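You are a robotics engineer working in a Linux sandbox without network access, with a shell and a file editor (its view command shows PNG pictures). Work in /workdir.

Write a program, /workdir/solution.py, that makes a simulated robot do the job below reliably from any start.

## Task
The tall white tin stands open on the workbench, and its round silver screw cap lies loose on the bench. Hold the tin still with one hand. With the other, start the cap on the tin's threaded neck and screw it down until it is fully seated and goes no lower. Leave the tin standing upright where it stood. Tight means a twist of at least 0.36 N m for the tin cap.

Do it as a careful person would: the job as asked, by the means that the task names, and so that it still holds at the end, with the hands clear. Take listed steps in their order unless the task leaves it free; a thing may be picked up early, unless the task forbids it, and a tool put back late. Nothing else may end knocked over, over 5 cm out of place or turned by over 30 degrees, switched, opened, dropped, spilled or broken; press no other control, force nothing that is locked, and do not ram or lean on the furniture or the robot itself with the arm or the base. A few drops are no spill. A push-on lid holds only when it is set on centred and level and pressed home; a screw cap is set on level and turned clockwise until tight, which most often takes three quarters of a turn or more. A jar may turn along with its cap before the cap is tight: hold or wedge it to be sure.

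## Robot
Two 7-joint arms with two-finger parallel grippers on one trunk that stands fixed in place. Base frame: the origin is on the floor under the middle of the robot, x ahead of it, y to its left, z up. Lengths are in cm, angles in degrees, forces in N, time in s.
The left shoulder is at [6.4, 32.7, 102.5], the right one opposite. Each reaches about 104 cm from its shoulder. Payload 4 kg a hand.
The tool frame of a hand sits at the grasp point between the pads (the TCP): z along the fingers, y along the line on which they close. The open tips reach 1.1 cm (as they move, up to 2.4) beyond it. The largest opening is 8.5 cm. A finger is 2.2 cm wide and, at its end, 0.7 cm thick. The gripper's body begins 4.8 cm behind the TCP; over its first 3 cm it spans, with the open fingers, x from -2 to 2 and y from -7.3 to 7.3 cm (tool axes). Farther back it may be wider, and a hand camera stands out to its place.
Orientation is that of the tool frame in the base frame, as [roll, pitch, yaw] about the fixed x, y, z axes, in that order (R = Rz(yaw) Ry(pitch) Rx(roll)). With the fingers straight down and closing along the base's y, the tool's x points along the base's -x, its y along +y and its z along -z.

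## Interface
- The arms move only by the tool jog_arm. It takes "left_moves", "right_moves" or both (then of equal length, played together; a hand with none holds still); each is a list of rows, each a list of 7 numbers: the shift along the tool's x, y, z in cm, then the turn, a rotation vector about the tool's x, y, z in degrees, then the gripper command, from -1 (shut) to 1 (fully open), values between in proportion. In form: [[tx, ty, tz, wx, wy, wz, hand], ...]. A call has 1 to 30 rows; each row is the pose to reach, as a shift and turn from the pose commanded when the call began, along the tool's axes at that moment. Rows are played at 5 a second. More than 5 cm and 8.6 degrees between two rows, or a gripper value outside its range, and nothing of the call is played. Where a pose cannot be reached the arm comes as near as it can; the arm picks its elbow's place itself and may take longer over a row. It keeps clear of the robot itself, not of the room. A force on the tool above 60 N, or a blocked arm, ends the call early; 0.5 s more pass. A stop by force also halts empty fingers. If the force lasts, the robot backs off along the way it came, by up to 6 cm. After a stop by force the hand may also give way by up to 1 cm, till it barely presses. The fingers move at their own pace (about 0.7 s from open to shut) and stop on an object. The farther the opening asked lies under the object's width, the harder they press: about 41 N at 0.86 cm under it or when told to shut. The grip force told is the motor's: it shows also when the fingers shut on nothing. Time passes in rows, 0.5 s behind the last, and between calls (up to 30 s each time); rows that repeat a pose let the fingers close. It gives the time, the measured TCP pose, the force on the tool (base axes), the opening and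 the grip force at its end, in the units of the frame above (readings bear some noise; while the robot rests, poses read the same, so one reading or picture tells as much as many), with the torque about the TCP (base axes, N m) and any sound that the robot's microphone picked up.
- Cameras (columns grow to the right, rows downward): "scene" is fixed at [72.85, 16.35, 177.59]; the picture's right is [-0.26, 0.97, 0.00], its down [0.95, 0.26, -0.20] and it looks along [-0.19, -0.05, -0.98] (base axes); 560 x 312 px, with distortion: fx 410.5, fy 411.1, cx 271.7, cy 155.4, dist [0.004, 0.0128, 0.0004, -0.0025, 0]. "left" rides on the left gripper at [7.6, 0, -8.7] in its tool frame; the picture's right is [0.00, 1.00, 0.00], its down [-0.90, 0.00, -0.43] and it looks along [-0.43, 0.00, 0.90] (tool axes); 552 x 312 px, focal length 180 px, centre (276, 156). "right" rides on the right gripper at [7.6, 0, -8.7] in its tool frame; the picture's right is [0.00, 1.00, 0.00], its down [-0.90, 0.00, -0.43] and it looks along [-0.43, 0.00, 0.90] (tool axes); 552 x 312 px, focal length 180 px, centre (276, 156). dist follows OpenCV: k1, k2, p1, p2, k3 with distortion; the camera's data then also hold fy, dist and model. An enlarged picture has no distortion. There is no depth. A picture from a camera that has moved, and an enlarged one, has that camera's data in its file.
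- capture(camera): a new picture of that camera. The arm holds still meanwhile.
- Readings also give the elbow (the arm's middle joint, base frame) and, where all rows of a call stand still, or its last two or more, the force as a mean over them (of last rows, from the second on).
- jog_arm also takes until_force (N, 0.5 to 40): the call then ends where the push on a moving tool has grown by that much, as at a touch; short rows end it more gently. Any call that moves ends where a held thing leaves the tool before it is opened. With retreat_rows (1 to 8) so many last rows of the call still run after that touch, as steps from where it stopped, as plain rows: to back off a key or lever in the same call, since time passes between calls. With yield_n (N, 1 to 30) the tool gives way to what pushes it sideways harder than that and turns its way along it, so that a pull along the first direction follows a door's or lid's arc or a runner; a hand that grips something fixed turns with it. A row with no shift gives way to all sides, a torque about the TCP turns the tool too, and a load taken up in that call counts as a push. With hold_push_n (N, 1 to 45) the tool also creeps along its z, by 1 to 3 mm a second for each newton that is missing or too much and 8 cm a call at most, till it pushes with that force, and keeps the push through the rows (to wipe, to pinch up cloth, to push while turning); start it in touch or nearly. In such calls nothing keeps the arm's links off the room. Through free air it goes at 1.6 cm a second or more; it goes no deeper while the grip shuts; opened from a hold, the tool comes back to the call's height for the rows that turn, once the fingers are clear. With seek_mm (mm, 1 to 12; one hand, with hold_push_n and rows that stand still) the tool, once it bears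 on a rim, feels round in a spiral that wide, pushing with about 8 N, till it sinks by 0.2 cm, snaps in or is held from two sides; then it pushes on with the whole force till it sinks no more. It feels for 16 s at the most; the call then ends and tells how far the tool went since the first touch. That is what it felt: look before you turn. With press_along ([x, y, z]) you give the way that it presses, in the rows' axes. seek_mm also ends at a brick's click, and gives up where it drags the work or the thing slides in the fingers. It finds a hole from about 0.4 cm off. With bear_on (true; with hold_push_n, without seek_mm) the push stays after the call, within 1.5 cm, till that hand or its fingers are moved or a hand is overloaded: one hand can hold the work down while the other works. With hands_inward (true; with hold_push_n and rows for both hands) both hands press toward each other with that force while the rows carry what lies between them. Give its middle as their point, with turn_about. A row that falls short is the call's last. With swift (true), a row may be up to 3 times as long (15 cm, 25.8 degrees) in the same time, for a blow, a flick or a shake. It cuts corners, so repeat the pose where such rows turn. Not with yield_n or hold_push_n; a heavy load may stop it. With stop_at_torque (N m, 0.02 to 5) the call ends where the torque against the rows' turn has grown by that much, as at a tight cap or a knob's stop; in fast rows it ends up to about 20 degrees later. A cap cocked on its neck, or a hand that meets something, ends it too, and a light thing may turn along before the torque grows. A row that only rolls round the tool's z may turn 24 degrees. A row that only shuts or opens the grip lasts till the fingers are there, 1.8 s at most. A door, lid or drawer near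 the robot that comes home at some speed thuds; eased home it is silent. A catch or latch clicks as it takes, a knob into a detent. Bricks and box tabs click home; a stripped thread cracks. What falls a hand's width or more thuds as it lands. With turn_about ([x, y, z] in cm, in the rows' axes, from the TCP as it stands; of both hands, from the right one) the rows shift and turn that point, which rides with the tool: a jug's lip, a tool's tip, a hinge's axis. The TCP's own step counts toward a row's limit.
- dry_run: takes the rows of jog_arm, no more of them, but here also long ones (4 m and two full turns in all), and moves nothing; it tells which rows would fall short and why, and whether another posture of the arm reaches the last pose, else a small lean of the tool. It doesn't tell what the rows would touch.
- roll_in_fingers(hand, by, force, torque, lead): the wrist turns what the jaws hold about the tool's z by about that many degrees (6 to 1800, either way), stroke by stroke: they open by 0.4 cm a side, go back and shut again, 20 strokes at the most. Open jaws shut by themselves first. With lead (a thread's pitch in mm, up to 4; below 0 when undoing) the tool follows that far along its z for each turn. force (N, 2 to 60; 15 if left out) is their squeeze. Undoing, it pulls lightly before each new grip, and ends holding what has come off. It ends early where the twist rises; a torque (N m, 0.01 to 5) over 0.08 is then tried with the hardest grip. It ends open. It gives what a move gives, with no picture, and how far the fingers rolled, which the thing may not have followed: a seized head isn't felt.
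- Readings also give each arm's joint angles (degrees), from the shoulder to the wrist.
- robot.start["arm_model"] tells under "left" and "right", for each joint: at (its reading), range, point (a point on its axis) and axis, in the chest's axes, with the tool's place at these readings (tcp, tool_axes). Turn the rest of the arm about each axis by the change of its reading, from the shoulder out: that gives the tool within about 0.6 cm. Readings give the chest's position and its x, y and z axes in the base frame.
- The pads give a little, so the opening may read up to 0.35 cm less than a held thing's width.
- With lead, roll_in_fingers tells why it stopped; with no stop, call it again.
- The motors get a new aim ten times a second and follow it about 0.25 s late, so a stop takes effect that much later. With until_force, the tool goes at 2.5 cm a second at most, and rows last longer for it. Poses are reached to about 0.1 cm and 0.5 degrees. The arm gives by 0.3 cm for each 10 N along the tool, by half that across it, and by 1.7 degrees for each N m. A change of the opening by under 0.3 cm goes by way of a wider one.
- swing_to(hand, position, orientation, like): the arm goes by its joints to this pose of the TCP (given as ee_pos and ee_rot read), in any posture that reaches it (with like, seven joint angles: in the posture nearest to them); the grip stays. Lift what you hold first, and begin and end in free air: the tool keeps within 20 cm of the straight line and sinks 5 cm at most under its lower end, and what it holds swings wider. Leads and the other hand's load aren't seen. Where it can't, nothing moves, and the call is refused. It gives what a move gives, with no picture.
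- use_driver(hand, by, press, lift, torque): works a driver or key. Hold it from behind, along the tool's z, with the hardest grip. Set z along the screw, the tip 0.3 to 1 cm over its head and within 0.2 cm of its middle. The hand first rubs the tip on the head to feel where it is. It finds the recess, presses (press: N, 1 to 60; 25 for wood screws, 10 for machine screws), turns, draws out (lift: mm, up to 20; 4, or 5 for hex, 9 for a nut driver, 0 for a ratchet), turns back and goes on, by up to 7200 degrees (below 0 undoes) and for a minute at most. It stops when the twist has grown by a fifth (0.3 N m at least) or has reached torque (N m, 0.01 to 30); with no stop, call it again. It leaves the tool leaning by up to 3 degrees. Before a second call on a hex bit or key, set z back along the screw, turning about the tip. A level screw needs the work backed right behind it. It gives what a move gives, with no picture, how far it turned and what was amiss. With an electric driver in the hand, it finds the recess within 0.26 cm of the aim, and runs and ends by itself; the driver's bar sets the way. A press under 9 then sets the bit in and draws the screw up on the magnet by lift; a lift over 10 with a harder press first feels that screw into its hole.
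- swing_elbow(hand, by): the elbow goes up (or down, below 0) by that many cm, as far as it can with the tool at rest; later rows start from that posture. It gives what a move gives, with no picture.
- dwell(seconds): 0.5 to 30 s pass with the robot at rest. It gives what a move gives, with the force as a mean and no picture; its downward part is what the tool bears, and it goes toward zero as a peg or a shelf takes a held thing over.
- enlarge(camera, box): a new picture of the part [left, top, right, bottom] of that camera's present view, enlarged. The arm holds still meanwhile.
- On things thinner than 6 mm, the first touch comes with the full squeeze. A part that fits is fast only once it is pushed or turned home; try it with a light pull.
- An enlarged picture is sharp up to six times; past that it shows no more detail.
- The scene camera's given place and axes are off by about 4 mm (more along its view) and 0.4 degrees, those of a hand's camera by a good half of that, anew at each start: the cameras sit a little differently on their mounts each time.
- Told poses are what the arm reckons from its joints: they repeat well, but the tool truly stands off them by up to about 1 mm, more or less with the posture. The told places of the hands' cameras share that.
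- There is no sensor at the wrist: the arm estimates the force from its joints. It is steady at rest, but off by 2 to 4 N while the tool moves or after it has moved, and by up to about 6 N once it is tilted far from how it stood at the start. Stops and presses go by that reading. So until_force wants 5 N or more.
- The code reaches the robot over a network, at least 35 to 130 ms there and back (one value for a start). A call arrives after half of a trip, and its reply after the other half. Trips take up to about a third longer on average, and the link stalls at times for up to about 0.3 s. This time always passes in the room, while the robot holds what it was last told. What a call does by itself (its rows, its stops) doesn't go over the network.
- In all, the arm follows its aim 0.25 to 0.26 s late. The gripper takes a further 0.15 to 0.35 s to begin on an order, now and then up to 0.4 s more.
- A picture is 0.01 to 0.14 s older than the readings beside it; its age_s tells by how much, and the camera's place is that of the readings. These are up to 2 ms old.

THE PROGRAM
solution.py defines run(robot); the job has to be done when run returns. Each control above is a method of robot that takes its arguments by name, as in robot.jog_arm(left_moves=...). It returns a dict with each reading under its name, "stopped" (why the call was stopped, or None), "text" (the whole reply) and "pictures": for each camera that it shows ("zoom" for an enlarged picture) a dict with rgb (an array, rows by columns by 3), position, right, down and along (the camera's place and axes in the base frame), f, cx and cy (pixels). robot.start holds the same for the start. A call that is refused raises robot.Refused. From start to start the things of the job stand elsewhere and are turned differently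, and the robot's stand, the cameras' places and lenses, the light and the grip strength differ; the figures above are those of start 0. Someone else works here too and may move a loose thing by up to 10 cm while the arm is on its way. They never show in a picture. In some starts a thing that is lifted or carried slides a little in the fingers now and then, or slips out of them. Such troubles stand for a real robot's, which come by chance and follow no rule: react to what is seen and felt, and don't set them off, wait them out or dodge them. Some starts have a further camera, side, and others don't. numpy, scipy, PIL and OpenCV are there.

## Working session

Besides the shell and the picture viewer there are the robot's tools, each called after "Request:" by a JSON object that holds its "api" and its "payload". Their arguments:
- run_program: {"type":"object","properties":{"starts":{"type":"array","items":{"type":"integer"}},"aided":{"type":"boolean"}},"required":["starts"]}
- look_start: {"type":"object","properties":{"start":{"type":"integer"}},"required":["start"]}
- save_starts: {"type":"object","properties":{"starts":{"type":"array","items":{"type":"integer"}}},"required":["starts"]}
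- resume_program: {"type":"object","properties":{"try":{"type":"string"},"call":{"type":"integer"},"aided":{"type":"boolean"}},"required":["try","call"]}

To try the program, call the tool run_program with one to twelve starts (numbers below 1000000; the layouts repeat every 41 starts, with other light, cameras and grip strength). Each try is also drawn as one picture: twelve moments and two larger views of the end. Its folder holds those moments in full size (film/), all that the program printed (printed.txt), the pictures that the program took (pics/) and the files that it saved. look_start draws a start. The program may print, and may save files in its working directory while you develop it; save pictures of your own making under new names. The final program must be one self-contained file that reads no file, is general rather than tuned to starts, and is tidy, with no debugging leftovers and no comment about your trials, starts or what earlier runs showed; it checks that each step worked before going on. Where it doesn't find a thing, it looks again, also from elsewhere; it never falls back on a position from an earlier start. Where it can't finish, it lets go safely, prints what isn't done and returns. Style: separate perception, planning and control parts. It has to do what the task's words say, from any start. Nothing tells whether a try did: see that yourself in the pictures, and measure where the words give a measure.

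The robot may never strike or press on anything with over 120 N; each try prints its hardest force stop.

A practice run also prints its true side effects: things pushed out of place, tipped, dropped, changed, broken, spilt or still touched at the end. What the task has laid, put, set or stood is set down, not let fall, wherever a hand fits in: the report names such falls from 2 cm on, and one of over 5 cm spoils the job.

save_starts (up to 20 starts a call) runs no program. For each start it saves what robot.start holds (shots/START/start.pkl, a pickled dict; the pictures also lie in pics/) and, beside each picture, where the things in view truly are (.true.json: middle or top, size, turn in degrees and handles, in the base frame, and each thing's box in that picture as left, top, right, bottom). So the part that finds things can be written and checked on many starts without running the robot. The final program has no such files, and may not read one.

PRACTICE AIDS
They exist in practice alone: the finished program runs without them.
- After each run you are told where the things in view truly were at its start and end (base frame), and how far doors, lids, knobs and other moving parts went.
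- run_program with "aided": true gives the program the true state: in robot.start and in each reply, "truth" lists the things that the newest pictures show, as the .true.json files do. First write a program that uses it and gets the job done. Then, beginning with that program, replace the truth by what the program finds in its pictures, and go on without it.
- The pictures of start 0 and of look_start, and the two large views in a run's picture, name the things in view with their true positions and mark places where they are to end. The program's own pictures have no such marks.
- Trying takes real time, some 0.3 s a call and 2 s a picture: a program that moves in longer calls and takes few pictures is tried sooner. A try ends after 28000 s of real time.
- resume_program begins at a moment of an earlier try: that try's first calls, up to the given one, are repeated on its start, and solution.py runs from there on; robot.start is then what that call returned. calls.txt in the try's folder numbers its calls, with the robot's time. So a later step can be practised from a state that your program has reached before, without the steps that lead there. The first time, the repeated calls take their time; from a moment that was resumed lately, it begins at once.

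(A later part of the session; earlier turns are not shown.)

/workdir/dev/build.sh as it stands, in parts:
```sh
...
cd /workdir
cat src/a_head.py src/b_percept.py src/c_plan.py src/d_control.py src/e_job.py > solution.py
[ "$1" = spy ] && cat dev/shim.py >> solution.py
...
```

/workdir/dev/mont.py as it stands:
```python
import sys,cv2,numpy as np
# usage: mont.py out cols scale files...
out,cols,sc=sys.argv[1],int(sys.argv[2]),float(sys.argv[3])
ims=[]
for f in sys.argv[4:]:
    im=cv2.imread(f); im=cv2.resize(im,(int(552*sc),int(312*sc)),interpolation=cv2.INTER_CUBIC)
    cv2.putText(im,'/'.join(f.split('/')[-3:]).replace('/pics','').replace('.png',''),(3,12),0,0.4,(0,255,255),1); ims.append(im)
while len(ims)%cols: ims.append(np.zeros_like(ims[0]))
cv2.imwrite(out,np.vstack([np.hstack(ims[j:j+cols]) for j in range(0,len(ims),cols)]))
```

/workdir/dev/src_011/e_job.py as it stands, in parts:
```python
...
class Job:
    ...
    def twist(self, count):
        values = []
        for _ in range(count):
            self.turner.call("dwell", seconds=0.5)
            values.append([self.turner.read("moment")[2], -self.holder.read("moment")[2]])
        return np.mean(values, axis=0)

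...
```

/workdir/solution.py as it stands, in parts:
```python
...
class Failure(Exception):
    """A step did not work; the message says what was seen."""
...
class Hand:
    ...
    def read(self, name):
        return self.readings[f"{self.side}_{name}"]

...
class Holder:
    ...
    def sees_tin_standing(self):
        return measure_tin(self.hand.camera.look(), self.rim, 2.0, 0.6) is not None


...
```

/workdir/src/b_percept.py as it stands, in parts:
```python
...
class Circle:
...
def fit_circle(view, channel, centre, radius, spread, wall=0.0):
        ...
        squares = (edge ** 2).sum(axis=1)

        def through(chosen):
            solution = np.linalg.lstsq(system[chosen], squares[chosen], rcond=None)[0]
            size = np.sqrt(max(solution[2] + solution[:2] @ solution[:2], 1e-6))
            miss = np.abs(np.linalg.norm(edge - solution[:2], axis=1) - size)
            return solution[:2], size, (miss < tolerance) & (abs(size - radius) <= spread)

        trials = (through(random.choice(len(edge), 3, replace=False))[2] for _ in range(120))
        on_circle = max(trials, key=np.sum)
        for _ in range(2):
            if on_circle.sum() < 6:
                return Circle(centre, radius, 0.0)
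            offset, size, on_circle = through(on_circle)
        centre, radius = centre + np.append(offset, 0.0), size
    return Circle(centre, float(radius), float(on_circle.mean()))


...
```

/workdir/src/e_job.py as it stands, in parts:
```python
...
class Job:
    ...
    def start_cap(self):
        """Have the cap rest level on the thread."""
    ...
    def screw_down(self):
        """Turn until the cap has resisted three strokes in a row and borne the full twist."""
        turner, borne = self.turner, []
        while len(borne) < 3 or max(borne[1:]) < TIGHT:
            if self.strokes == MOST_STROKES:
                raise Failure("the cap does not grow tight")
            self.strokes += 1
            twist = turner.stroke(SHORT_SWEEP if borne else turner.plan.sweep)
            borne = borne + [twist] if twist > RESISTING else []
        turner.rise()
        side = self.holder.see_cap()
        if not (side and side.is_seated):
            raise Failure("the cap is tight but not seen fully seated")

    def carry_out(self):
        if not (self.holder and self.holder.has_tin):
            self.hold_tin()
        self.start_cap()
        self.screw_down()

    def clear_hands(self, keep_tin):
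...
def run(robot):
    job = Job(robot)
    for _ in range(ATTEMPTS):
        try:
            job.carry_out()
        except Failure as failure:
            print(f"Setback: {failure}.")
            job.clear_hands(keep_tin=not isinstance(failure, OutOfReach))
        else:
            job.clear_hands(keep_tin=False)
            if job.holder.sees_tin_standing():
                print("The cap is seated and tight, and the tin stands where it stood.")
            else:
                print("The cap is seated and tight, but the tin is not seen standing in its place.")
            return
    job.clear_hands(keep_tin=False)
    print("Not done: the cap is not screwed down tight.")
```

View /workdir/runs/024_start38/film.png

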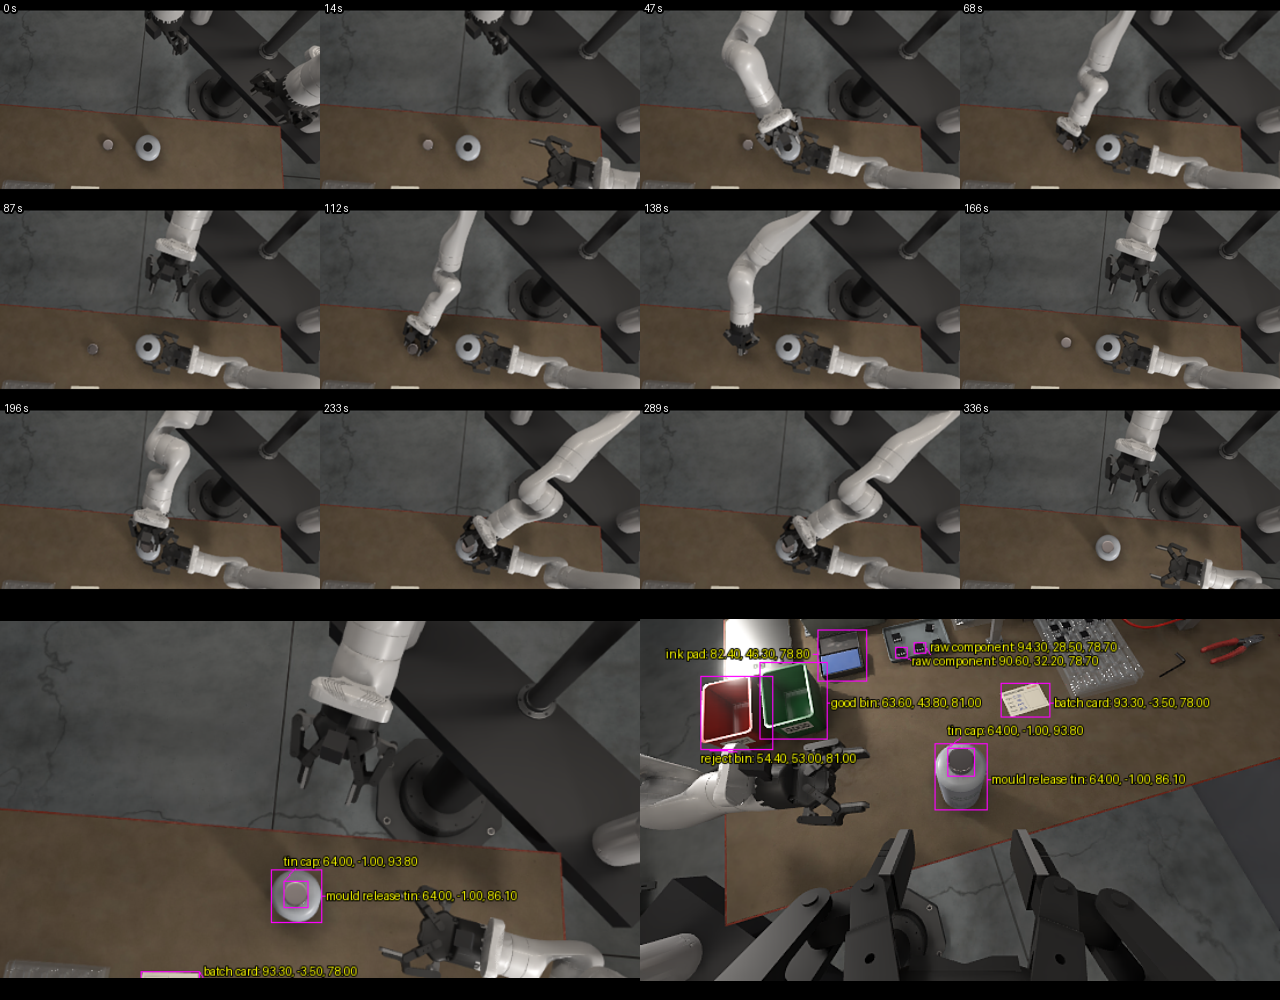

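```bash
cd /workdir && fs=""; for s in 40 35 36 37 38 39 150 213 377 1004 5021 77777; do fs="$fs $(ls runs/024_start$s/pics/*zoom.png | tail -1)"; done; python3 dev/mont.py dev/t.png 3 0.75 $fs
```

```text
(no output)
```

View /workdir/dev/t.png

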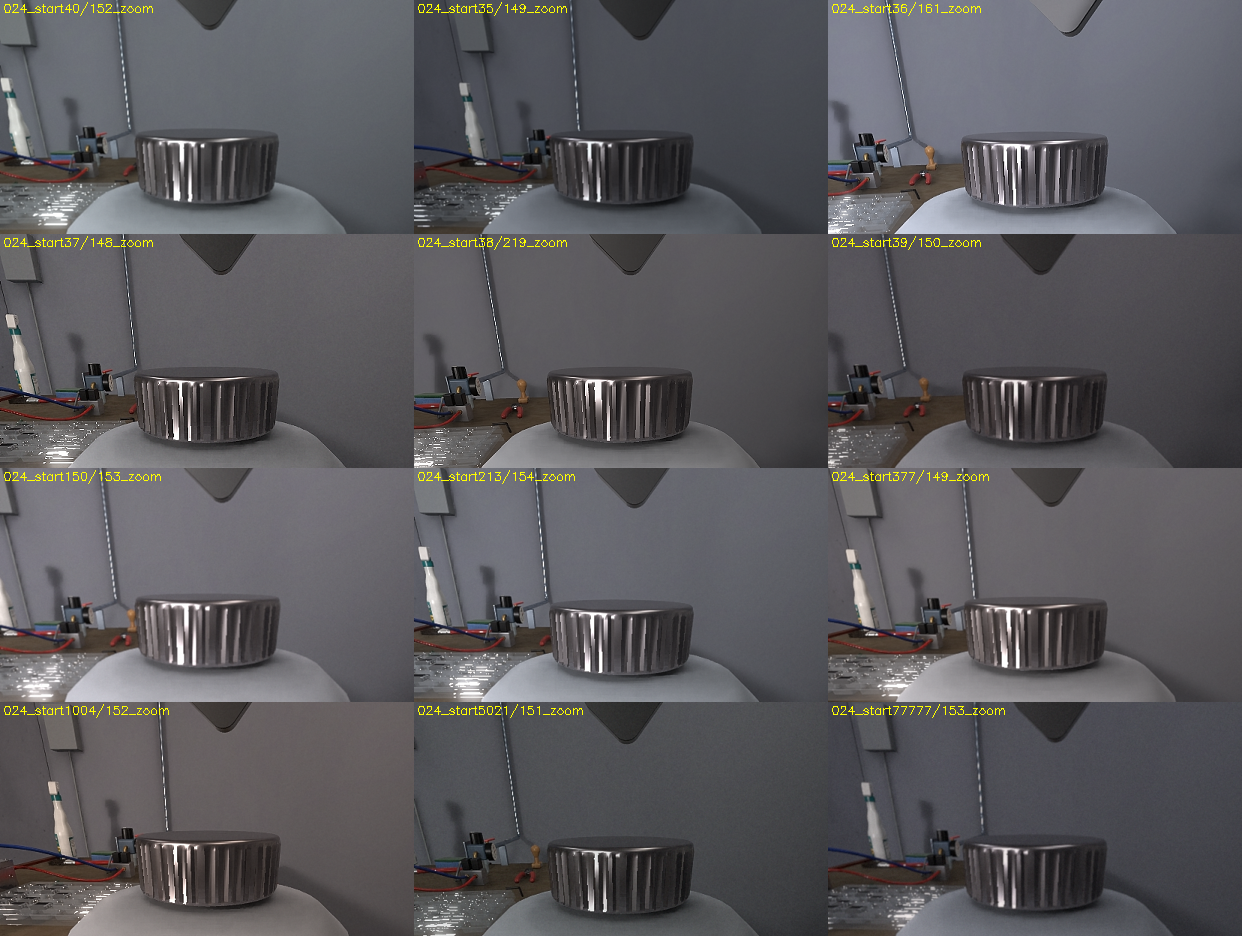

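```bash
cd /workdir && python3 - <<'E'
import re
def edit(p, pairs):
    s=open(p).read()
    for a,b in pairs:
        assert s.count(a)==1,(p,a,s.count(a))
        s=s.replace(a,b)
    open(p,'w').write(s)
edit('src/b_percept.py',[
('''        trials = (through(random.choice(len(edge), 3, replace=False))[2] for _ in range(120))
        on_circle = max(trials, key=np.sum)
''','''        samples = (through(random.choice(len(edge), 3, replace=False))[2] for _ in range(120))
        on_circle = max(samples, key=np.sum)
''')])
s=open('src/b_percept.py').read(); open('src/b_percept.py','w').write(re.sub(r'\btrials\b','poses',s))
edit('src/e_job.py',[
('''        """Turn until the cap has resisted three strokes in a row and borne the full twist."""
''','''        """Turn until the cap has resisted three strokes in a row.  Returns the twist that it bore."""
'''),
('''            raise Failure("the cap is tight but not seen fully seated")
''','''            raise Failure("the cap is tight but not seen fully seated")
        return max(borne[1:])
'''),
('''        self.start_cap()
        self.screw_down()
''','''        self.start_cap()
        return self.screw_down()
'''),
('''            job.carry_out()
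''','''            twist = job.carry_out()
'''),
('''            if job.holder.sees_tin_standing():
                print("The cap is seated and tight, and the tin stands where it stood.")
            else:
                print("The cap is seated and tight, but the tin is not seen standing in its place.")
''','''            print(f"The cap is seated and bore a twist of {twist:.2f} N m.")
            print("The tin stands where it stood." if job.holder.sees_tin_standing()
                  else "Not confirmed: the tin is not seen standing in its place.")
'''),
])
E
bash dev/build.sh; cp solution.py dev/solution_025.py; sed -n '/^class Job/,$p' solution.py | tail -62; awk 'length>104' solution.py
```

```text
1363 solution.py
        if self.turner.neck is None:
            self.turner.locate_neck()
        side = self.holder.see_cap() if self.cap is None else None
        for _ in range(3):
            if side and side.is_started:
                return
            if side:
                self.turner.lift_off(side)
            else:
                self.fetch_cap()
            self.turner.set_on()
            side = self.holder.see_cap()
        if not (side and side.is_started):
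            raise Failure("the cap does not rest level on the thread")

    def screw_down(self):
        """Turn until the cap has resisted three strokes in a row.  Returns the twist that it bore."""
        turner, borne = self.turner, []
        while len(borne) < 3 or max(borne[1:]) < TIGHT:
            if self.strokes == MOST_STROKES:
                raise Failure("the cap does not grow tight")
            self.strokes += 1
            twist = turner.stroke(SHORT_SWEEP if borne else turner.plan.sweep)
            borne = borne + [twist] if twist > RESISTING else []
        turner.rise()
        side = self.holder.see_cap()
        if not (side and side.is_seated):
            raise Failure("the cap is tight but not seen fully seated")
        return max(borne[1:])

    def carry_out(self):
        if not (self.holder and self.holder.has_tin):
            self.hold_tin()
        self.start_cap()
        return self.screw_down()

    def clear_hands(self, keep_tin):
        """Take the turning hand away and, unless the tin is to be kept, the holding hand."""
        if self.holder and self.holder.mouth is not None:
            with suppress(Failure):
                self.turner.withdraw()
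        if self.holder and not (keep_tin and self.holder.has_tin):
            with suppress(Failure):
                self.holder.release()


def run(robot):
    job = Job(robot)
    for _ in range(ATTEMPTS):
        try:
            twist = job.carry_out()
        except Failure as failure:
            print(f"Setback: {failure}.")
            job.clear_hands(keep_tin=not isinstance(failure, OutOfReach))
        else:
            job.clear_hands(keep_tin=False)
            print(f"The cap is seated and bore a twist of {twist:.2f} N m.")
            print("The tin stands where it stood." if job.holder.sees_tin_standing()
                  else "Not confirmed: the tin is not seen standing in its place.")
            return
    job.clear_hands(keep_tin=False)
    print("Not done: the cap is not screwed down tight.")
```

Request:
{"api": "run_program", "payload": {"starts": [41,46,55,64,73,98,129,262,515,888,4242,60001]}}

```text
start 41: the program ran to its end; ended at 237 s after 144 calls; force stops 0; side effects: none; picture: runs/025_start41/film.png
truly, at the start (base frame, cm): mould release tin middle [71.1, 13.1, 86.1], turned -45.0 degrees
truly, at the end (base frame, cm): mould release tin middle [71.0, 13.1, 86.1], turned -43.0 degrees; tin cap middle [71.0, 13.1, 93.8], turned 69.0 degrees; good bin middle [70.7, 58.0, 81.0], turned -43.0 degrees; reject bin middle [61.5, 67.2, 81.0], turned -45.0 degrees
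truly, parts that move: first near bristle tips slides from 0 (shut) to 28 (open) mm: -0 at the start, -0 to -0 on the way, -0 at the end; second near bristle tips slides from 0 (shut) to 28 (open) mm: -0 at the start, -0 to -0 on the way, -0 at the end; first near bristle tuft turns from 0 (shut) to 50 (open) degrees: 0 at the start, 0 to 0 on the way, 0 at the end; second near bristle tuft turns from 0 (shut) to 50 (open) degrees: -0 at the start, -0 to -0 on the way, -0 at the end
The cap is seated and bore a twist of 0.97 N m.
The tin stands where it stood.

start 46: the program ran to its end; ended at 384 s after 215 calls; force stops 0; side effects: none; picture: runs/025_start46/film.png
truly, at the start (base frame, cm): mould release tin middle [49.5, -36.0, 86.1], turned -90.0 degrees; tin cap middle [49.0, -52.0, 78.7], turned -90.0 degrees
truly, at the end (base frame, cm): mould release tin middle [49.4, -36.0, 86.1], turned -89.0 degrees; tin cap middle [49.4, -36.0, 93.8], turned 2.0 degrees; good bin middle [81.0, -4.0, 81.0], turned -88.0 degrees; reject bin middle [81.0, 9.0, 81.0], turned -90.0 degrees
truly, parts that move: first near bristle tips slides from 0 (shut) to 28 (open) mm: -0 at the start, -0 to -0 on the way, -0 at the end; second near bristle tips slides from 0 (shut) to 28 (open) mm: -0 at the start, -0 to -0 on the way, -0 at the end; first near bristle tuft turns from 0 (shut) to 50 (open) degrees: 0 at the start, 0 to 0 on the way, 0 at the end; second near bristle tuft turns from 0 (shut) to 50 (open) degrees: -0 at the start, -0 to -0 on the way, -0 at the end; first left bristle tips slides from 0 (shut) to 28 (open) mm: -0 at the start, -0 to -0 on the way, -0 at the end; first left bristle tuft turns from 0 (shut) to 50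 (open) degrees: 0 at the start, 0 to 0 on the way, 0 at the end
Setback: stopped in row 10 (right hand): the held thing left the tool; the commanded pose is now the measured one.
The cap is seated and bore a twist of 0.86 N m.
The tin stands where it stood.

start 55: the program ran to its end; ended at 246 s after 142 calls; force stops 0; side effects: none; picture: runs/025_start55/film.png
truly, at the start (base frame, cm): mould release tin middle [71.1, -1.0, 86.1], turned -45.0 degrees
truly, at the end (base frame, cm): mould release tin middle [70.8, -1.3, 86.1], turned -52.0 degrees; tin cap middle [70.8, -1.3, 93.8], turned 64.0 degrees; good bin middle [70.7, 43.9, 81.0], turned -43.0 degrees; reject bin middle [61.5, 53.1, 81.0], turned -45.0 degrees; raw component middle [97.6, 32.2, 78.7], turned -38.0 degrees; ink pad middle [89.4, 46.3, 78.8], turned -45.0 degrees; batch card middle [100.4, -3.5, 78.0], turned -42.0 degrees
The cap is seated and bore a twist of 0.63 N m.
The tin stands where it stood.

start 64: the program ran to its end; ended at 222 s after 138 calls; force stops 0; side effects: none; picture: runs/025_start64/film.png
truly, at the start (base frame, cm): mould release tin middle [74.6, -4.6, 86.1], turned -45.0 degrees
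truly, at the end (base frame, cm): mould release tin middle [74.4, -4.5, 86.1], turned -54.0 degrees; tin cap middle [74.4, -4.5, 93.8], turned 62.0 degrees; good bin middle [74.2, 40.3, 81.0], turned -43.0 degrees; reject bin middle [65.0, 49.5, 81.0], turned -45.0 degrees; raw component middle [101.2, 28.7, 78.7], turned -38.0 degrees; ink pad middle [92.9, 42.8, 78.8], turned -45.0 degrees; batch card middle [103.9, -7.0, 78.0], turned -42.0 degrees
truly, parts that move: first near bristle tips slides from 0 (shut) to 28 (open) mm: -0 at the start, -0 to -0 on the way, -0 at the end; first near bristle tuft turns from 0 (shut) to 50 (open) degrees: 0 at the start, 0 to 0 on the way, 0 at the end; second near bristle tuft turns from 0 (shut) to 50 (open) degrees: -0 at the start, -0 to -0 on the way, -0 at the end
The cap is seated and bore a twist of 0.83 N m.
The tin stands where it stood.

start 73: the program ran to its end; ended at 231 s after 141 calls; force stops 0; side effects: none; picture: runs/025_start73/film.png
truly, at the start (base frame, cm): mould release tin middle [49.5, -36.0, 86.1], turned -90.0 degrees; tin cap middle [49.0, -52.0, 78.7], turned -90.0 degrees
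truly, at the end (base frame, cm): mould release tin middle [49.6, -36.0, 86.1], turned -88.0 degrees; tin cap middle [49.6, -36.0, 93.8], turned 19.0 degrees; good bin middle [81.0, -4.0, 81.0], turned -88.0 degrees
truly, parts that move: first near bristle tips slides from 0 (shut) to 28 (open) mm: -0 at the start, -0 to -0 on the way, -0 at the end; second near bristle tips slides from 0 (shut) to 28 (open) mm: -0 at the start, -0 to -0 on the way, -0 at the end; first near bristle tuft turns from 0 (shut) to 50 (open) degrees: 0 at the start, 0 to 0 on the way, 0 at the end; second near bristle tuft turns from 0 (shut) to 50 (open) degrees: -0 at the start, -0 to -0 on the way, -0 at the end; first left bristle tips slides from 0 (shut) to 28 (open) mm: -0 at the start, -0 to -0 on the way, -0 at the end; first left bristle tuft turns from 0 (shut) to 50 (open) degrees: 0 at the start, 0 to 0 on the way, 0 at the end
The cap is seated and bore a twist of 0.73 N m.
The tin stands where it stood.

start 98: the program ran to its end; ended at 223 s after 136 calls; force stops 0; side effects: none; picture: runs/025_start98/film.png
truly, at the start (base frame, cm): mould release tin middle [64.0, 6.0, 86.1], turned -45.0 degrees
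truly, at the end (base frame, cm): mould release tin middle [64.0, 5.8, 86.1], turned -49.0 degrees; tin cap middle [64.0, 5.8, 93.8], turned 61.0 degrees; good bin middle [63.6, 50.9, 81.0], turned -43.0 degrees; reject bin middle [54.4, 60.1, 81.0], turned -45.0 degrees; raw component middle [90.6, 39.3, 78.7], turned -38.0 degrees; ink pad middle [82.3, 53.4, 78.8], turned -45.0 degrees
truly, parts that move: second near bristle tuft turns from 0 (shut) to 50 (open) degrees: -0 at the start, -0 to -0 on the way, -0 at the end
The cap is seated and bore a twist of 0.80 N m.
The tin stands where it stood.

start 129: the program ran to its end; ended at 258 s after 163 calls; force stops 0; side effects: none; picture: runs/025_start129/film.png
truly, at the start (base frame, cm): mould release tin middle [67.5, 2.5, 86.1], turned -45.0 degrees
truly, at the end (base frame, cm): mould release tin middle [67.6, 2.3, 86.1], turned -51.0 degrees; tin cap middle [67.6, 2.3, 93.8], turned 61.0 degrees; good bin middle [67.2, 47.4, 81.0], turned -43.0 degrees; reject bin middle [58.0, 56.6, 81.0], turned -45.0 degrees; raw component middle [94.1, 35.7, 78.7], turned -38.0 degrees; batch card middle [96.9, 0.0, 78.0], turned -42.0 degrees; ink pad middle [85.9, 49.8, 78.8], turned -45.0 degrees
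Setback: stopped in row 16 (right hand): the held thing left the tool; the commanded pose is now the measured one.
The cap is seated and bore a twist of 0.57 N m.
The tin stands where it stood.

start 262: the program ran to its end; ended at 213 s after 133 calls; force stops 0; side effects: none; picture: runs/025_start262/film.png
truly, at the start (base frame, cm): mould release tin middle [64.0, 6.0, 86.1], turned -45.0 degrees
truly, at the end (base frame, cm): mould release tin middle [64.0, 6.0, 86.1], turned -50.0 degrees; tin cap middle [64.0, 6.0, 93.8], turned 68.0 degrees; good bin middle [63.6, 50.9, 81.0], turned -43.0 degrees; reject bin middle [54.4, 60.1, 81.0], turned -45.0 degrees; raw component middle [90.6, 39.3, 78.7], turned -38.0 degrees; batch card middle [93.3, 3.6, 78.0], turned -42.0 degrees; ink pad middle [82.3, 53.4, 78.8], turned -45.0 degrees
truly, parts that move: second near bristle tips slides from 0 (shut) to 28 (open) mm: -0 at the start, -0 to -0 on the way, -0 at the end; second near bristle tuft turns from 0 (shut) to 50 (open) degrees: -0 at the start, -0 to -0 on the way, -0 at the end
The cap is seated and bore a twist of 0.61 N m.
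The tin stands where it stood.

start 515: the program ran to its end; ended at 220 s after 135 calls; force stops 0; side effects: none; picture: runs/025_start515/film.png
truly, at the start (base frame, cm): mould release tin middle [74.6, -4.6, 86.1], turned -45.0 degrees
truly, at the end (base frame, cm): mould release tin middle [74.5, -4.4, 86.1], turned -53.0 degrees; tin cap middle [74.5, -4.4, 93.8], turned 64.0 degrees; good bin middle [74.2, 40.3, 81.0], turned -43.0 degrees; reject bin middle [65.0, 49.5, 81.0], turned -45.0 degrees; raw component middle [101.2, 28.7, 78.7], turned -38.0 degrees; ink pad middle [92.9, 42.8, 78.8], turned -45.0 degrees; batch card middle [103.9, -7.0, 78.0], turned -42.0 degrees; raw component middle [104.9, 25.0, 78.7], turned -44.0 degrees
The cap is seated and bore a twist of 0.71 N m.
The tin stands where it stood.

start 888: the program ran to its end; ended at 233 s after 140 calls; force stops 0; side effects: none; picture: runs/025_start888/film.png
truly, at the start (base frame, cm): mould release tin middle [74.6, 2.5, 86.1], turned -45.0 degrees
truly, at the end (base frame, cm): mould release tin middle [74.5, 2.2, 86.1], turned -49.0 degrees; tin cap middle [74.5, 2.2, 93.8], turned 69.0 degrees; good bin middle [74.2, 47.4, 81.0], turned -43.0 degrees; reject bin middle [65.0, 56.6, 81.0], turned -45.0 degrees; raw component middle [101.2, 35.7, 78.7], turned -38.0 degrees; ink pad middle [92.9, 49.9, 78.8], turned -45.0 degrees; batch card middle [103.9, 0.0, 78.0], turned -42.0 degrees
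truly, parts that move: second near bristle tips slides from 0 (shut) to 28 (open) mm: -0 at the start, -0 to -0 on the way, -0 at the end; second near bristle tuft turns from 0 (shut) to 50 (open) degrees: -0 at the start, -0 to -0 on the way, -0 at the end
The cap is seated and bore a twist of 0.73 N m.
The tin stands where it stood.

start 4242: the program ran to its end; ended at 220 s after 137 calls; force stops 0; side effects: none; picture: runs/025_start4242/film.png
truly, at the start (base frame, cm): mould release tin middle [67.5, 2.5, 86.1], turned -45.0 degrees
truly, at the end (base frame, cm): mould release tin middle [67.6, 2.5, 86.1], turned -51.0 degrees; tin cap middle [67.6, 2.5, 93.8], turned 64.0 degrees; good bin middle [67.2, 47.4, 81.0], turned -43.0 degrees; reject bin middle [58.0, 56.6, 81.0], turned -45.0 degrees; raw component middle [94.1, 35.7, 78.7], turned -38.0 degrees; batch card middle [96.9, 0.0, 78.0], turned -42.0 degrees; ink pad middle [85.9, 49.9, 78.8], turned -45.0 degrees
The cap is seated and bore a twist of 0.55 N m.
The tin stands where it stood.

start 60001: the program ran to its end; ended at 223 s after 135 calls; force stops 0; side effects: none; picture: runs/025_start60001/film.png
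truly, at the start (base frame, cm): mould release tin middle [71.1, -8.1, 86.1], turned -45.0 degrees
truly, at the end (base frame, cm): mould release tin middle [71.0, -8.1, 86.1], turned -49.0 degrees; tin cap middle [71.0, -8.1, 93.8], turned 70.0 degrees; good bin middle [70.7, 36.8, 81.0], turned -43.0 degrees; reject bin middle [61.5, 46.0, 81.0], turned -45.0 degrees; raw component middle [97.6, 25.1, 78.7], turned -38.0 degrees; ink pad middle [89.4, 39.3, 78.8], turned -45.0 degrees; batch card middle [100.4, -10.6, 78.0], turned -42.0 degrees; raw component middle [101.3, 21.5, 78.7], turned -44.0 degrees
truly, parts that move: first near bristle tips slides from 0 (shut) to 28 (open) mm: -0 at the start, -0 to -0 on the way, -0 at the end; second near bristle tips slides from 0 (shut) to 28 (open) mm: -0 at the start, -0 to -0 on the way, -0 at the end; first near bristle tuft turns from 0 (shut) to 50 (open) degrees: 0 at the start, 0 to 0 on the way, 0 at the end; second near bristle tuft turns from 0 (shut) to 50 (open) degrees: -0 at the start, -0 to -0 on the way, -0 at the end
The cap is seated and bore a twist of 0.46 N m.
The tin stands where it stood.
```

Request:
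{"api": "run_program", "payload": {"starts": [411,453,495,537,581,623,665,707,749,791,833,876]}}

```text
start 411: the program ran to its end; ended at 218 s after 132 calls; force stops 0; side effects: none; picture: runs/026_start411/film.png
truly, at the start (base frame, cm): mould release tin middle [67.5, 9.6, 86.1], turned -45.0 degrees
truly, at the end (base frame, cm): mould release tin middle [67.5, 9.6, 86.1], turned -45.0 degrees; tin cap middle [67.5, 9.6, 93.8], turned 72.0 degrees; good bin middle [67.2, 54.5, 81.0], turned -43.0 degrees; reject bin middle [58.0, 63.7, 81.0], turned -45.0 degrees; raw component middle [94.1, 42.8, 78.7], turned -38.0 degrees
truly, parts that move: first near bristle tips slides from 0 (shut) to 28 (open) mm: -0 at the start, -0 to -0 on the way, -0 at the end; second near bristle tips slides from 0 (shut) to 28 (open) mm: -0 at the start, -0 to -0 on the way, -0 at the end; first near bristle tuft turns from 0 (shut) to 50 (open) degrees: 0 at the start, 0 to 0 on the way, 0 at the end; second near bristle tuft turns from 0 (shut) to 50 (open) degrees: -0 at the start, -0 to -0 on the way, -0 at the end
The cap is seated and bore a twist of 0.58 N m.
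The tin stands where it stood.

start 453: the program ran to its end; ended at 224 s after 132 calls; force stops 0; side effects: none; picture: runs/026_start453/film.png
truly, at the start (base frame, cm): mould release tin middle [67.5, 9.6, 86.1], turned -45.0 degrees
truly, at the end (base frame, cm): mould release tin middle [67.6, 9.6, 86.1], turned -45.0 degrees; tin cap middle [67.6, 9.6, 93.8], turned 66.0 degrees; good bin middle [67.2, 54.5, 81.0], turned -43.0 degrees; reject bin middle [58.0, 63.7, 81.0], turned -45.0 degrees; raw component middle [94.1, 42.8, 78.7], turned -38.0 degrees
truly, parts that move: first near bristle tips slides from 0 (shut) to 28 (open) mm: -0 at the start, -0 to -0 on the way, -0 at the end; second near bristle tips slides from 0 (shut) to 28 (open) mm: -0 at the start, -0 to -0 on the way, -0 at the end; first near bristle tuft turns from 0 (shut) to 50 (open) degrees: 0 at the start, 0 to 0 on the way, 0 at the end; second near bristle tuft turns from 0 (shut) to 50 (open) degrees: -0 at the start, -0 to -0 on the way, -0 at the end
The cap is seated and bore a twist of 0.81 N m.
The tin stands where it stood.

start 495: the program ran to its end; ended at 231 s after 135 calls; force stops 0; side effects: none; picture: runs/026_start495/film.png
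truly, at the start (base frame, cm): mould release tin middle [71.1, -8.1, 86.1], turned -45.0 degrees
truly, at the end (base frame, cm): mould release tin middle [71.0, -8.4, 86.1], turned -48.0 degrees; tin cap middle [71.0, -8.4, 93.8], turned 76.0 degrees; good bin middle [70.7, 36.8, 81.0], turned -43.0 degrees; reject bin middle [61.5, 46.0, 81.0], turned -45.0 degrees; raw component middle [97.7, 25.1, 78.7], turned -38.0 degrees; ink pad middle [89.4, 39.2, 78.8], turned -45.0 degrees; raw component middle [101.3, 21.4, 78.7], turned -44.0 degrees; batch card middle [100.4, -10.6, 78.0], turned -42.0 degrees
truly, parts that move: first near bristle tips slides from 0 (shut) to 28 (open) mm: -0 at the start, -0 to -0 on the way, -0 at the end; second near bristle tips slides from 0 (shut) to 28 (open) mm: -0 at the start, -0 to -0 on the way, -0 at the end; first near bristle tuft turns from 0 (shut) to 50 (open) degrees: 0 at the start, 0 to 0 on the way, 0 at the end; second near bristle tuft turns from 0 (shut) to 50 (open) degrees: -0 at the start, -0 to -0 on the way, -0 at the end; first left bristle tips slides from 0 (shut) to 28 (open) mm: -0 at the start, -0 to -0 on the way, -0 at the end
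The cap is seated and bore a twist of 0.60 N m.
The tin stands where it stood.

start 537: the program ran to its end; ended at 214 s after 133 calls; force stops 0; side effects: none; picture: runs/026_start537/film.png
truly, at the start (base frame, cm): mould release tin middle [71.1, 6.0, 86.1], turned -45.0 degrees; good bin middle [70.7, 50.9, 81.0], turned -43.0 degrees
truly, at the end (base frame, cm): mould release tin middle [71.1, 6.0, 86.1], turned -47.0 degrees; tin cap middle [71.1, 6.0, 93.8], turned 66.0 degrees; good bin middle [70.7, 50.9, 81.0], turned -43.0 degrees; reject bin middle [61.5, 60.1, 81.0], turned -45.0 degrees; raw component middle [97.6, 39.3, 78.7], turned -38.0 degrees; batch card middle [100.4, 3.6, 78.0], turned -42.0 degrees
truly, parts that move: second near bristle tips slides from 0 (shut) to 28 (open) mm: -0 at the start, -0 to -0 on the way, -0 at the end; first near bristle tuft turns from 0 (shut) to 50 (open) degrees: 0 at the start, 0 to 0 on the way, 0 at the end; second near bristle tuft turns from 0 (shut) to 50 (open) degrees: -0 at the start, -0 to -0 on the way, -0 at the end
The cap is seated and bore a twist of 0.73 N m.
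The tin stands where it stood.

start 581: the program ran to its end; ended at 219 s after 132 calls; force stops 0; side effects: none; picture: runs/026_start581/film.png
truly, at the start (base frame, cm): mould release tin middle [67.5, 9.6, 86.1], turned -45.0 degrees
truly, at the end (base frame, cm): mould release tin middle [67.6, 9.6, 86.1], turned -45.0 degrees; tin cap middle [67.6, 9.6, 93.8], turned 66.0 degrees; good bin middle [67.2, 54.5, 81.0], turned -43.0 degrees; reject bin middle [58.0, 63.7, 81.0], turned -45.0 degrees; raw component middle [94.1, 42.8, 78.7], turned -38.0 degrees
truly, parts that move: first near bristle tips slides from 0 (shut) to 28 (open) mm: -0 at the start, -0 to -0 on the way, -0 at the end; second near bristle tips slides from 0 (shut) to 28 (open) mm: -0 at the start, -0 to -0 on the way, -0 at the end; first near bristle tuft turns from 0 (shut) to 50 (open) degrees: 0 at the start, 0 to 0 on the way, 0 at the end; second near bristle tuft turns from 0 (shut) to 50 (open) degrees: -0 at the start, -0 to -0 on the way, -0 at the end
The cap is seated and bore a twist of 0.74 N m.
The tin stands where it stood.

start 623: the program ran to its end; ended at 228 s after 137 calls; force stops 0; side effects: none; picture: runs/026_start623/film.png
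truly, at the start (base frame, cm): mould release tin middle [67.5, 9.6, 86.1], turned -45.0 degrees
truly, at the end (base frame, cm): mould release tin middle [67.6, 9.5, 86.1], turned -46.0 degrees; tin cap middle [67.6, 9.5, 93.8], turned 67.0 degrees; good bin middle [67.2, 54.5, 81.0], turned -43.0 degrees; reject bin middle [58.0, 63.7, 81.0], turned -45.0 degrees
truly, parts that move: first near bristle tips slides from 0 (shut) to 28 (open) mm: -0 at the start, -0 to -0 on the way, -0 at the end; first near bristle tuft turns from 0 (shut) to 50 (open) degrees: 0 at the start, 0 to 0 on the way, 0 at the end; second near bristle tuft turns from 0 (shut) to 50 (open) degrees: -0 at the start, -0 to -0 on the way, -0 at the end; second near bristle tips slides from 0 (shut) to 28 (open) mm: -0 at the start, -0 to -0 on the way, -0 at the end
The cap is seated and bore a twist of 0.77 N m.
The tin stands where it stood.

start 665: the program ran to its end; ended at 223 s after 135 calls; force stops 0; side effects: none; picture: runs/026_start665/film.png
truly, at the start (base frame, cm): mould release tin middle [71.1, 6.0, 86.1], turned -45.0 degrees; good bin middle [70.7, 50.9, 81.0], turned -43.0 degrees
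truly, at the end (base frame, cm): mould release tin middle [71.1, 6.0, 86.1], turned -48.0 degrees; tin cap middle [71.1, 6.0, 93.8], turned 66.0 degrees; good bin middle [70.7, 50.9, 81.0], turned -43.0 degrees; reject bin middle [61.5, 60.1, 81.0], turned -45.0 degrees; raw component middle [97.6, 39.3, 78.7], turned -38.0 degrees; batch card middle [100.4, 3.6, 78.0], turned -42.0 degrees
truly, parts that move: second near bristle tips slides from 0 (shut) to 28 (open) mm: -0 at the start, -0 to -0 on the way, -0 at the end; first near bristle tuft turns from 0 (shut) to 50 (open) degrees: 0 at the start, 0 to 0 on the way, 0 at the end; second near bristle tuft turns from 0 (shut) to 50 (open) degrees: -0 at the start, -0 to -0 on the way, -0 at the end
The cap is seated and bore a twist of 0.72 N m.
The tin stands where it stood.

start 707: the program ran to its end; ended at 228 s after 141 calls; force stops 0; side effects: none; picture: runs/026_start707/film.png
truly, at the start (base frame, cm): mould release tin middle [78.1, 6.0, 86.1], turned -45.0 degrees
truly, at the end (base frame, cm): mould release tin middle [78.1, 6.0, 86.1], turned -46.0 degrees; tin cap middle [78.1, 6.0, 93.8], turned 71.0 degrees; good bin middle [77.8, 50.9, 81.0], turned -43.0 degrees; reject bin middle [68.6, 60.1, 81.0], turned -45.0 degrees
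truly, parts that move: first near bristle tips slides from 0 (shut) to 28 (open) mm: -0 at the start, -0 to -0 on the way, -0 at the end; second near bristle tips slides from 0 (shut) to 28 (open) mm: -0 at the start, -0 to -0 on the way, -0 at the end; first near bristle tuft turns from 0 (shut) to 50 (open) degrees: 0 at the start, 0 to 0 on the way, 0 at the end; second near bristle tuft turns from 0 (shut) to 50 (open) degrees: -0 at the start, -0 to -0 on the way, -0 at the end
The cap is seated and bore a twist of 1.16 N m.
The tin stands where it stood.

start 749: the program ran to its end; ended at 227 s after 137 calls; force stops 0; side effects: none; picture: runs/026_start749/film.png
truly, at the start (base frame, cm): mould release tin middle [67.5, 2.5, 86.1], turned -45.0 degrees
truly, at the end (base frame, cm): mould release tin middle [67.3, 2.6, 86.1], turned -51.0 degrees; tin cap middle [67.3, 2.6, 93.8], turned 64.0 degrees; good bin middle [67.2, 47.4, 81.0], turned -43.0 degrees; reject bin middle [58.0, 56.6, 81.0], turned -45.0 degrees; raw component middle [94.1, 35.7, 78.7], turned -38.0 degrees; ink pad middle [85.9, 49.9, 78.8], turned -45.0 degrees; batch card middle [96.9, 0.0, 78.0], turned -42.0 degrees
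truly, parts that move: second near bristle tuft turns from 0 (shut) to 50 (open) degrees: -0 at the start, -0 to -0 on the way, -0 at the end
The cap is seated and bore a twist of 0.69 N m.
The tin stands where it stood.

start 791: the program ran to its end; ended at 230 s after 133 calls; force stops 0; side effects: none; picture: runs/026_start791/film.png
truly, at the start (base frame, cm): mould release tin middle [67.5, 16.6, 86.1], turned -45.0 degrees
truly, at the end (base frame, cm): mould release tin middle [67.6, 16.6, 86.1], turned -42.0 degrees; tin cap middle [67.6, 16.6, 93.8], turned 68.0 degrees; good bin middle [67.2, 61.5, 81.0], turned -43.0 degrees; reject bin middle [58.0, 70.7, 81.0], turned -45.0 degrees
truly, parts that move: first near bristle tips slides from 0 (shut) to 28 (open) mm: -0 at the start, -0 to -0 on the way, -0 at the end; second near bristle tips slides from 0 (shut) to 28 (open) mm: -0 at the start, -0 to -0 on the way, -0 at the end; first near bristle tuft turns from 0 (shut) to 50 (open) degrees: 0 at the start, 0 to 0 on the way, 0 at the end; second near bristle tuft turns from 0 (shut) to 50 (open) degrees: -0 at the start, -0 to -0 on the way, -0 at the end
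The cap is seated and bore a twist of 0.50 N m.
The tin stands where it stood.

start 833: the program ran to its end; ended at 220 s after 133 calls; force stops 0; side effects: none; picture: runs/026_start833/film.png
truly, at the start (base frame, cm): mould release tin middle [71.1, -1.0, 86.1], turned -45.0 degrees
truly, at the end (base frame, cm): mould release tin middle [71.0, -0.9, 86.1], turned -53.0 degrees; tin cap middle [71.0, -0.9, 93.8], turned 60.0 degrees; good bin middle [70.7, 43.9, 81.0], turned -43.0 degrees; reject bin middle [61.5, 53.1, 81.0], turned -45.0 degrees; raw component middle [97.6, 32.2, 78.7], turned -38.0 degrees; ink pad middle [89.4, 46.3, 78.8], turned -45.0 degrees; batch card middle [100.4, -3.5, 78.0], turned -42.0 degrees
truly, parts that move: first near bristle tips slides from 0 (shut) to 28 (open) mm: -0 at the start, -0 to -0 on the way, -0 at the end; second near bristle tips slides from 0 (shut) to 28 (open) mm: -0 at the start, -0 to -0 on the way, -0 at the end; first near bristle tuft turns from 0 (shut) to 50 (open) degrees: 0 at the start, 0 to 0 on the way, 0 at the end; second near bristle tuft turns from 0 (shut) to 50 (open) degrees: -0 at the start, -0 to -0 on the way, -0 at the end
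The cap is seated and bore a twist of 0.95 N m.
The tin stands where it stood.

start 876: the program ran to its end; ended at 228 s after 137 calls; force stops 0; side effects: none; picture: runs/026_start876/film.png
truly, at the start (base frame, cm): mould release tin middle [44.5, -41.0, 86.1], turned -90.0 degrees; good bin middle [76.0, -9.0, 81.0], turned -88.0 degrees; tin cap middle [44.0, -57.0, 78.7], turned -90.0 degrees; reject bin middle [76.0, 4.0, 81.0], turned -90.0 degrees
truly, at the end (base frame, cm): mould release tin middle [44.5, -41.0, 86.1], turned -88.0 degrees; tin cap middle [44.5, -41.0, 93.8], turned 43.0 degrees; good bin middle [76.0, -9.0, 81.0], turned -88.0 degrees; reject bin middle [76.0, 4.0, 81.0], turned -90.0 degrees
truly, parts that move: first near bristle tips slides from 0 (shut) to 28 (open) mm: -0 at the start, -0 to -0 on the way, -0 at the end; second near bristle tips slides from 0 (shut) to 28 (open) mm: -0 at the start, -0 to -0 on the way, -0 at the end; first near bristle tuft turns from 0 (shut) to 50 (open) degrees: 0 at the start, 0 to 0 on the way, 0 at the end; second near bristle tuft turns from 0 (shut) to 50 (open) degrees: -0 at the start, -0 to -0 on the way, -0 at the end; first left bristle tuft turns from 0 (shut) to 50 (open) degrees: 0 at the start, 0 to 0 on the way, 0 at the end
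The cap is seated and bore a twist of 0.56 N m.
The tin stands where it stood.
```

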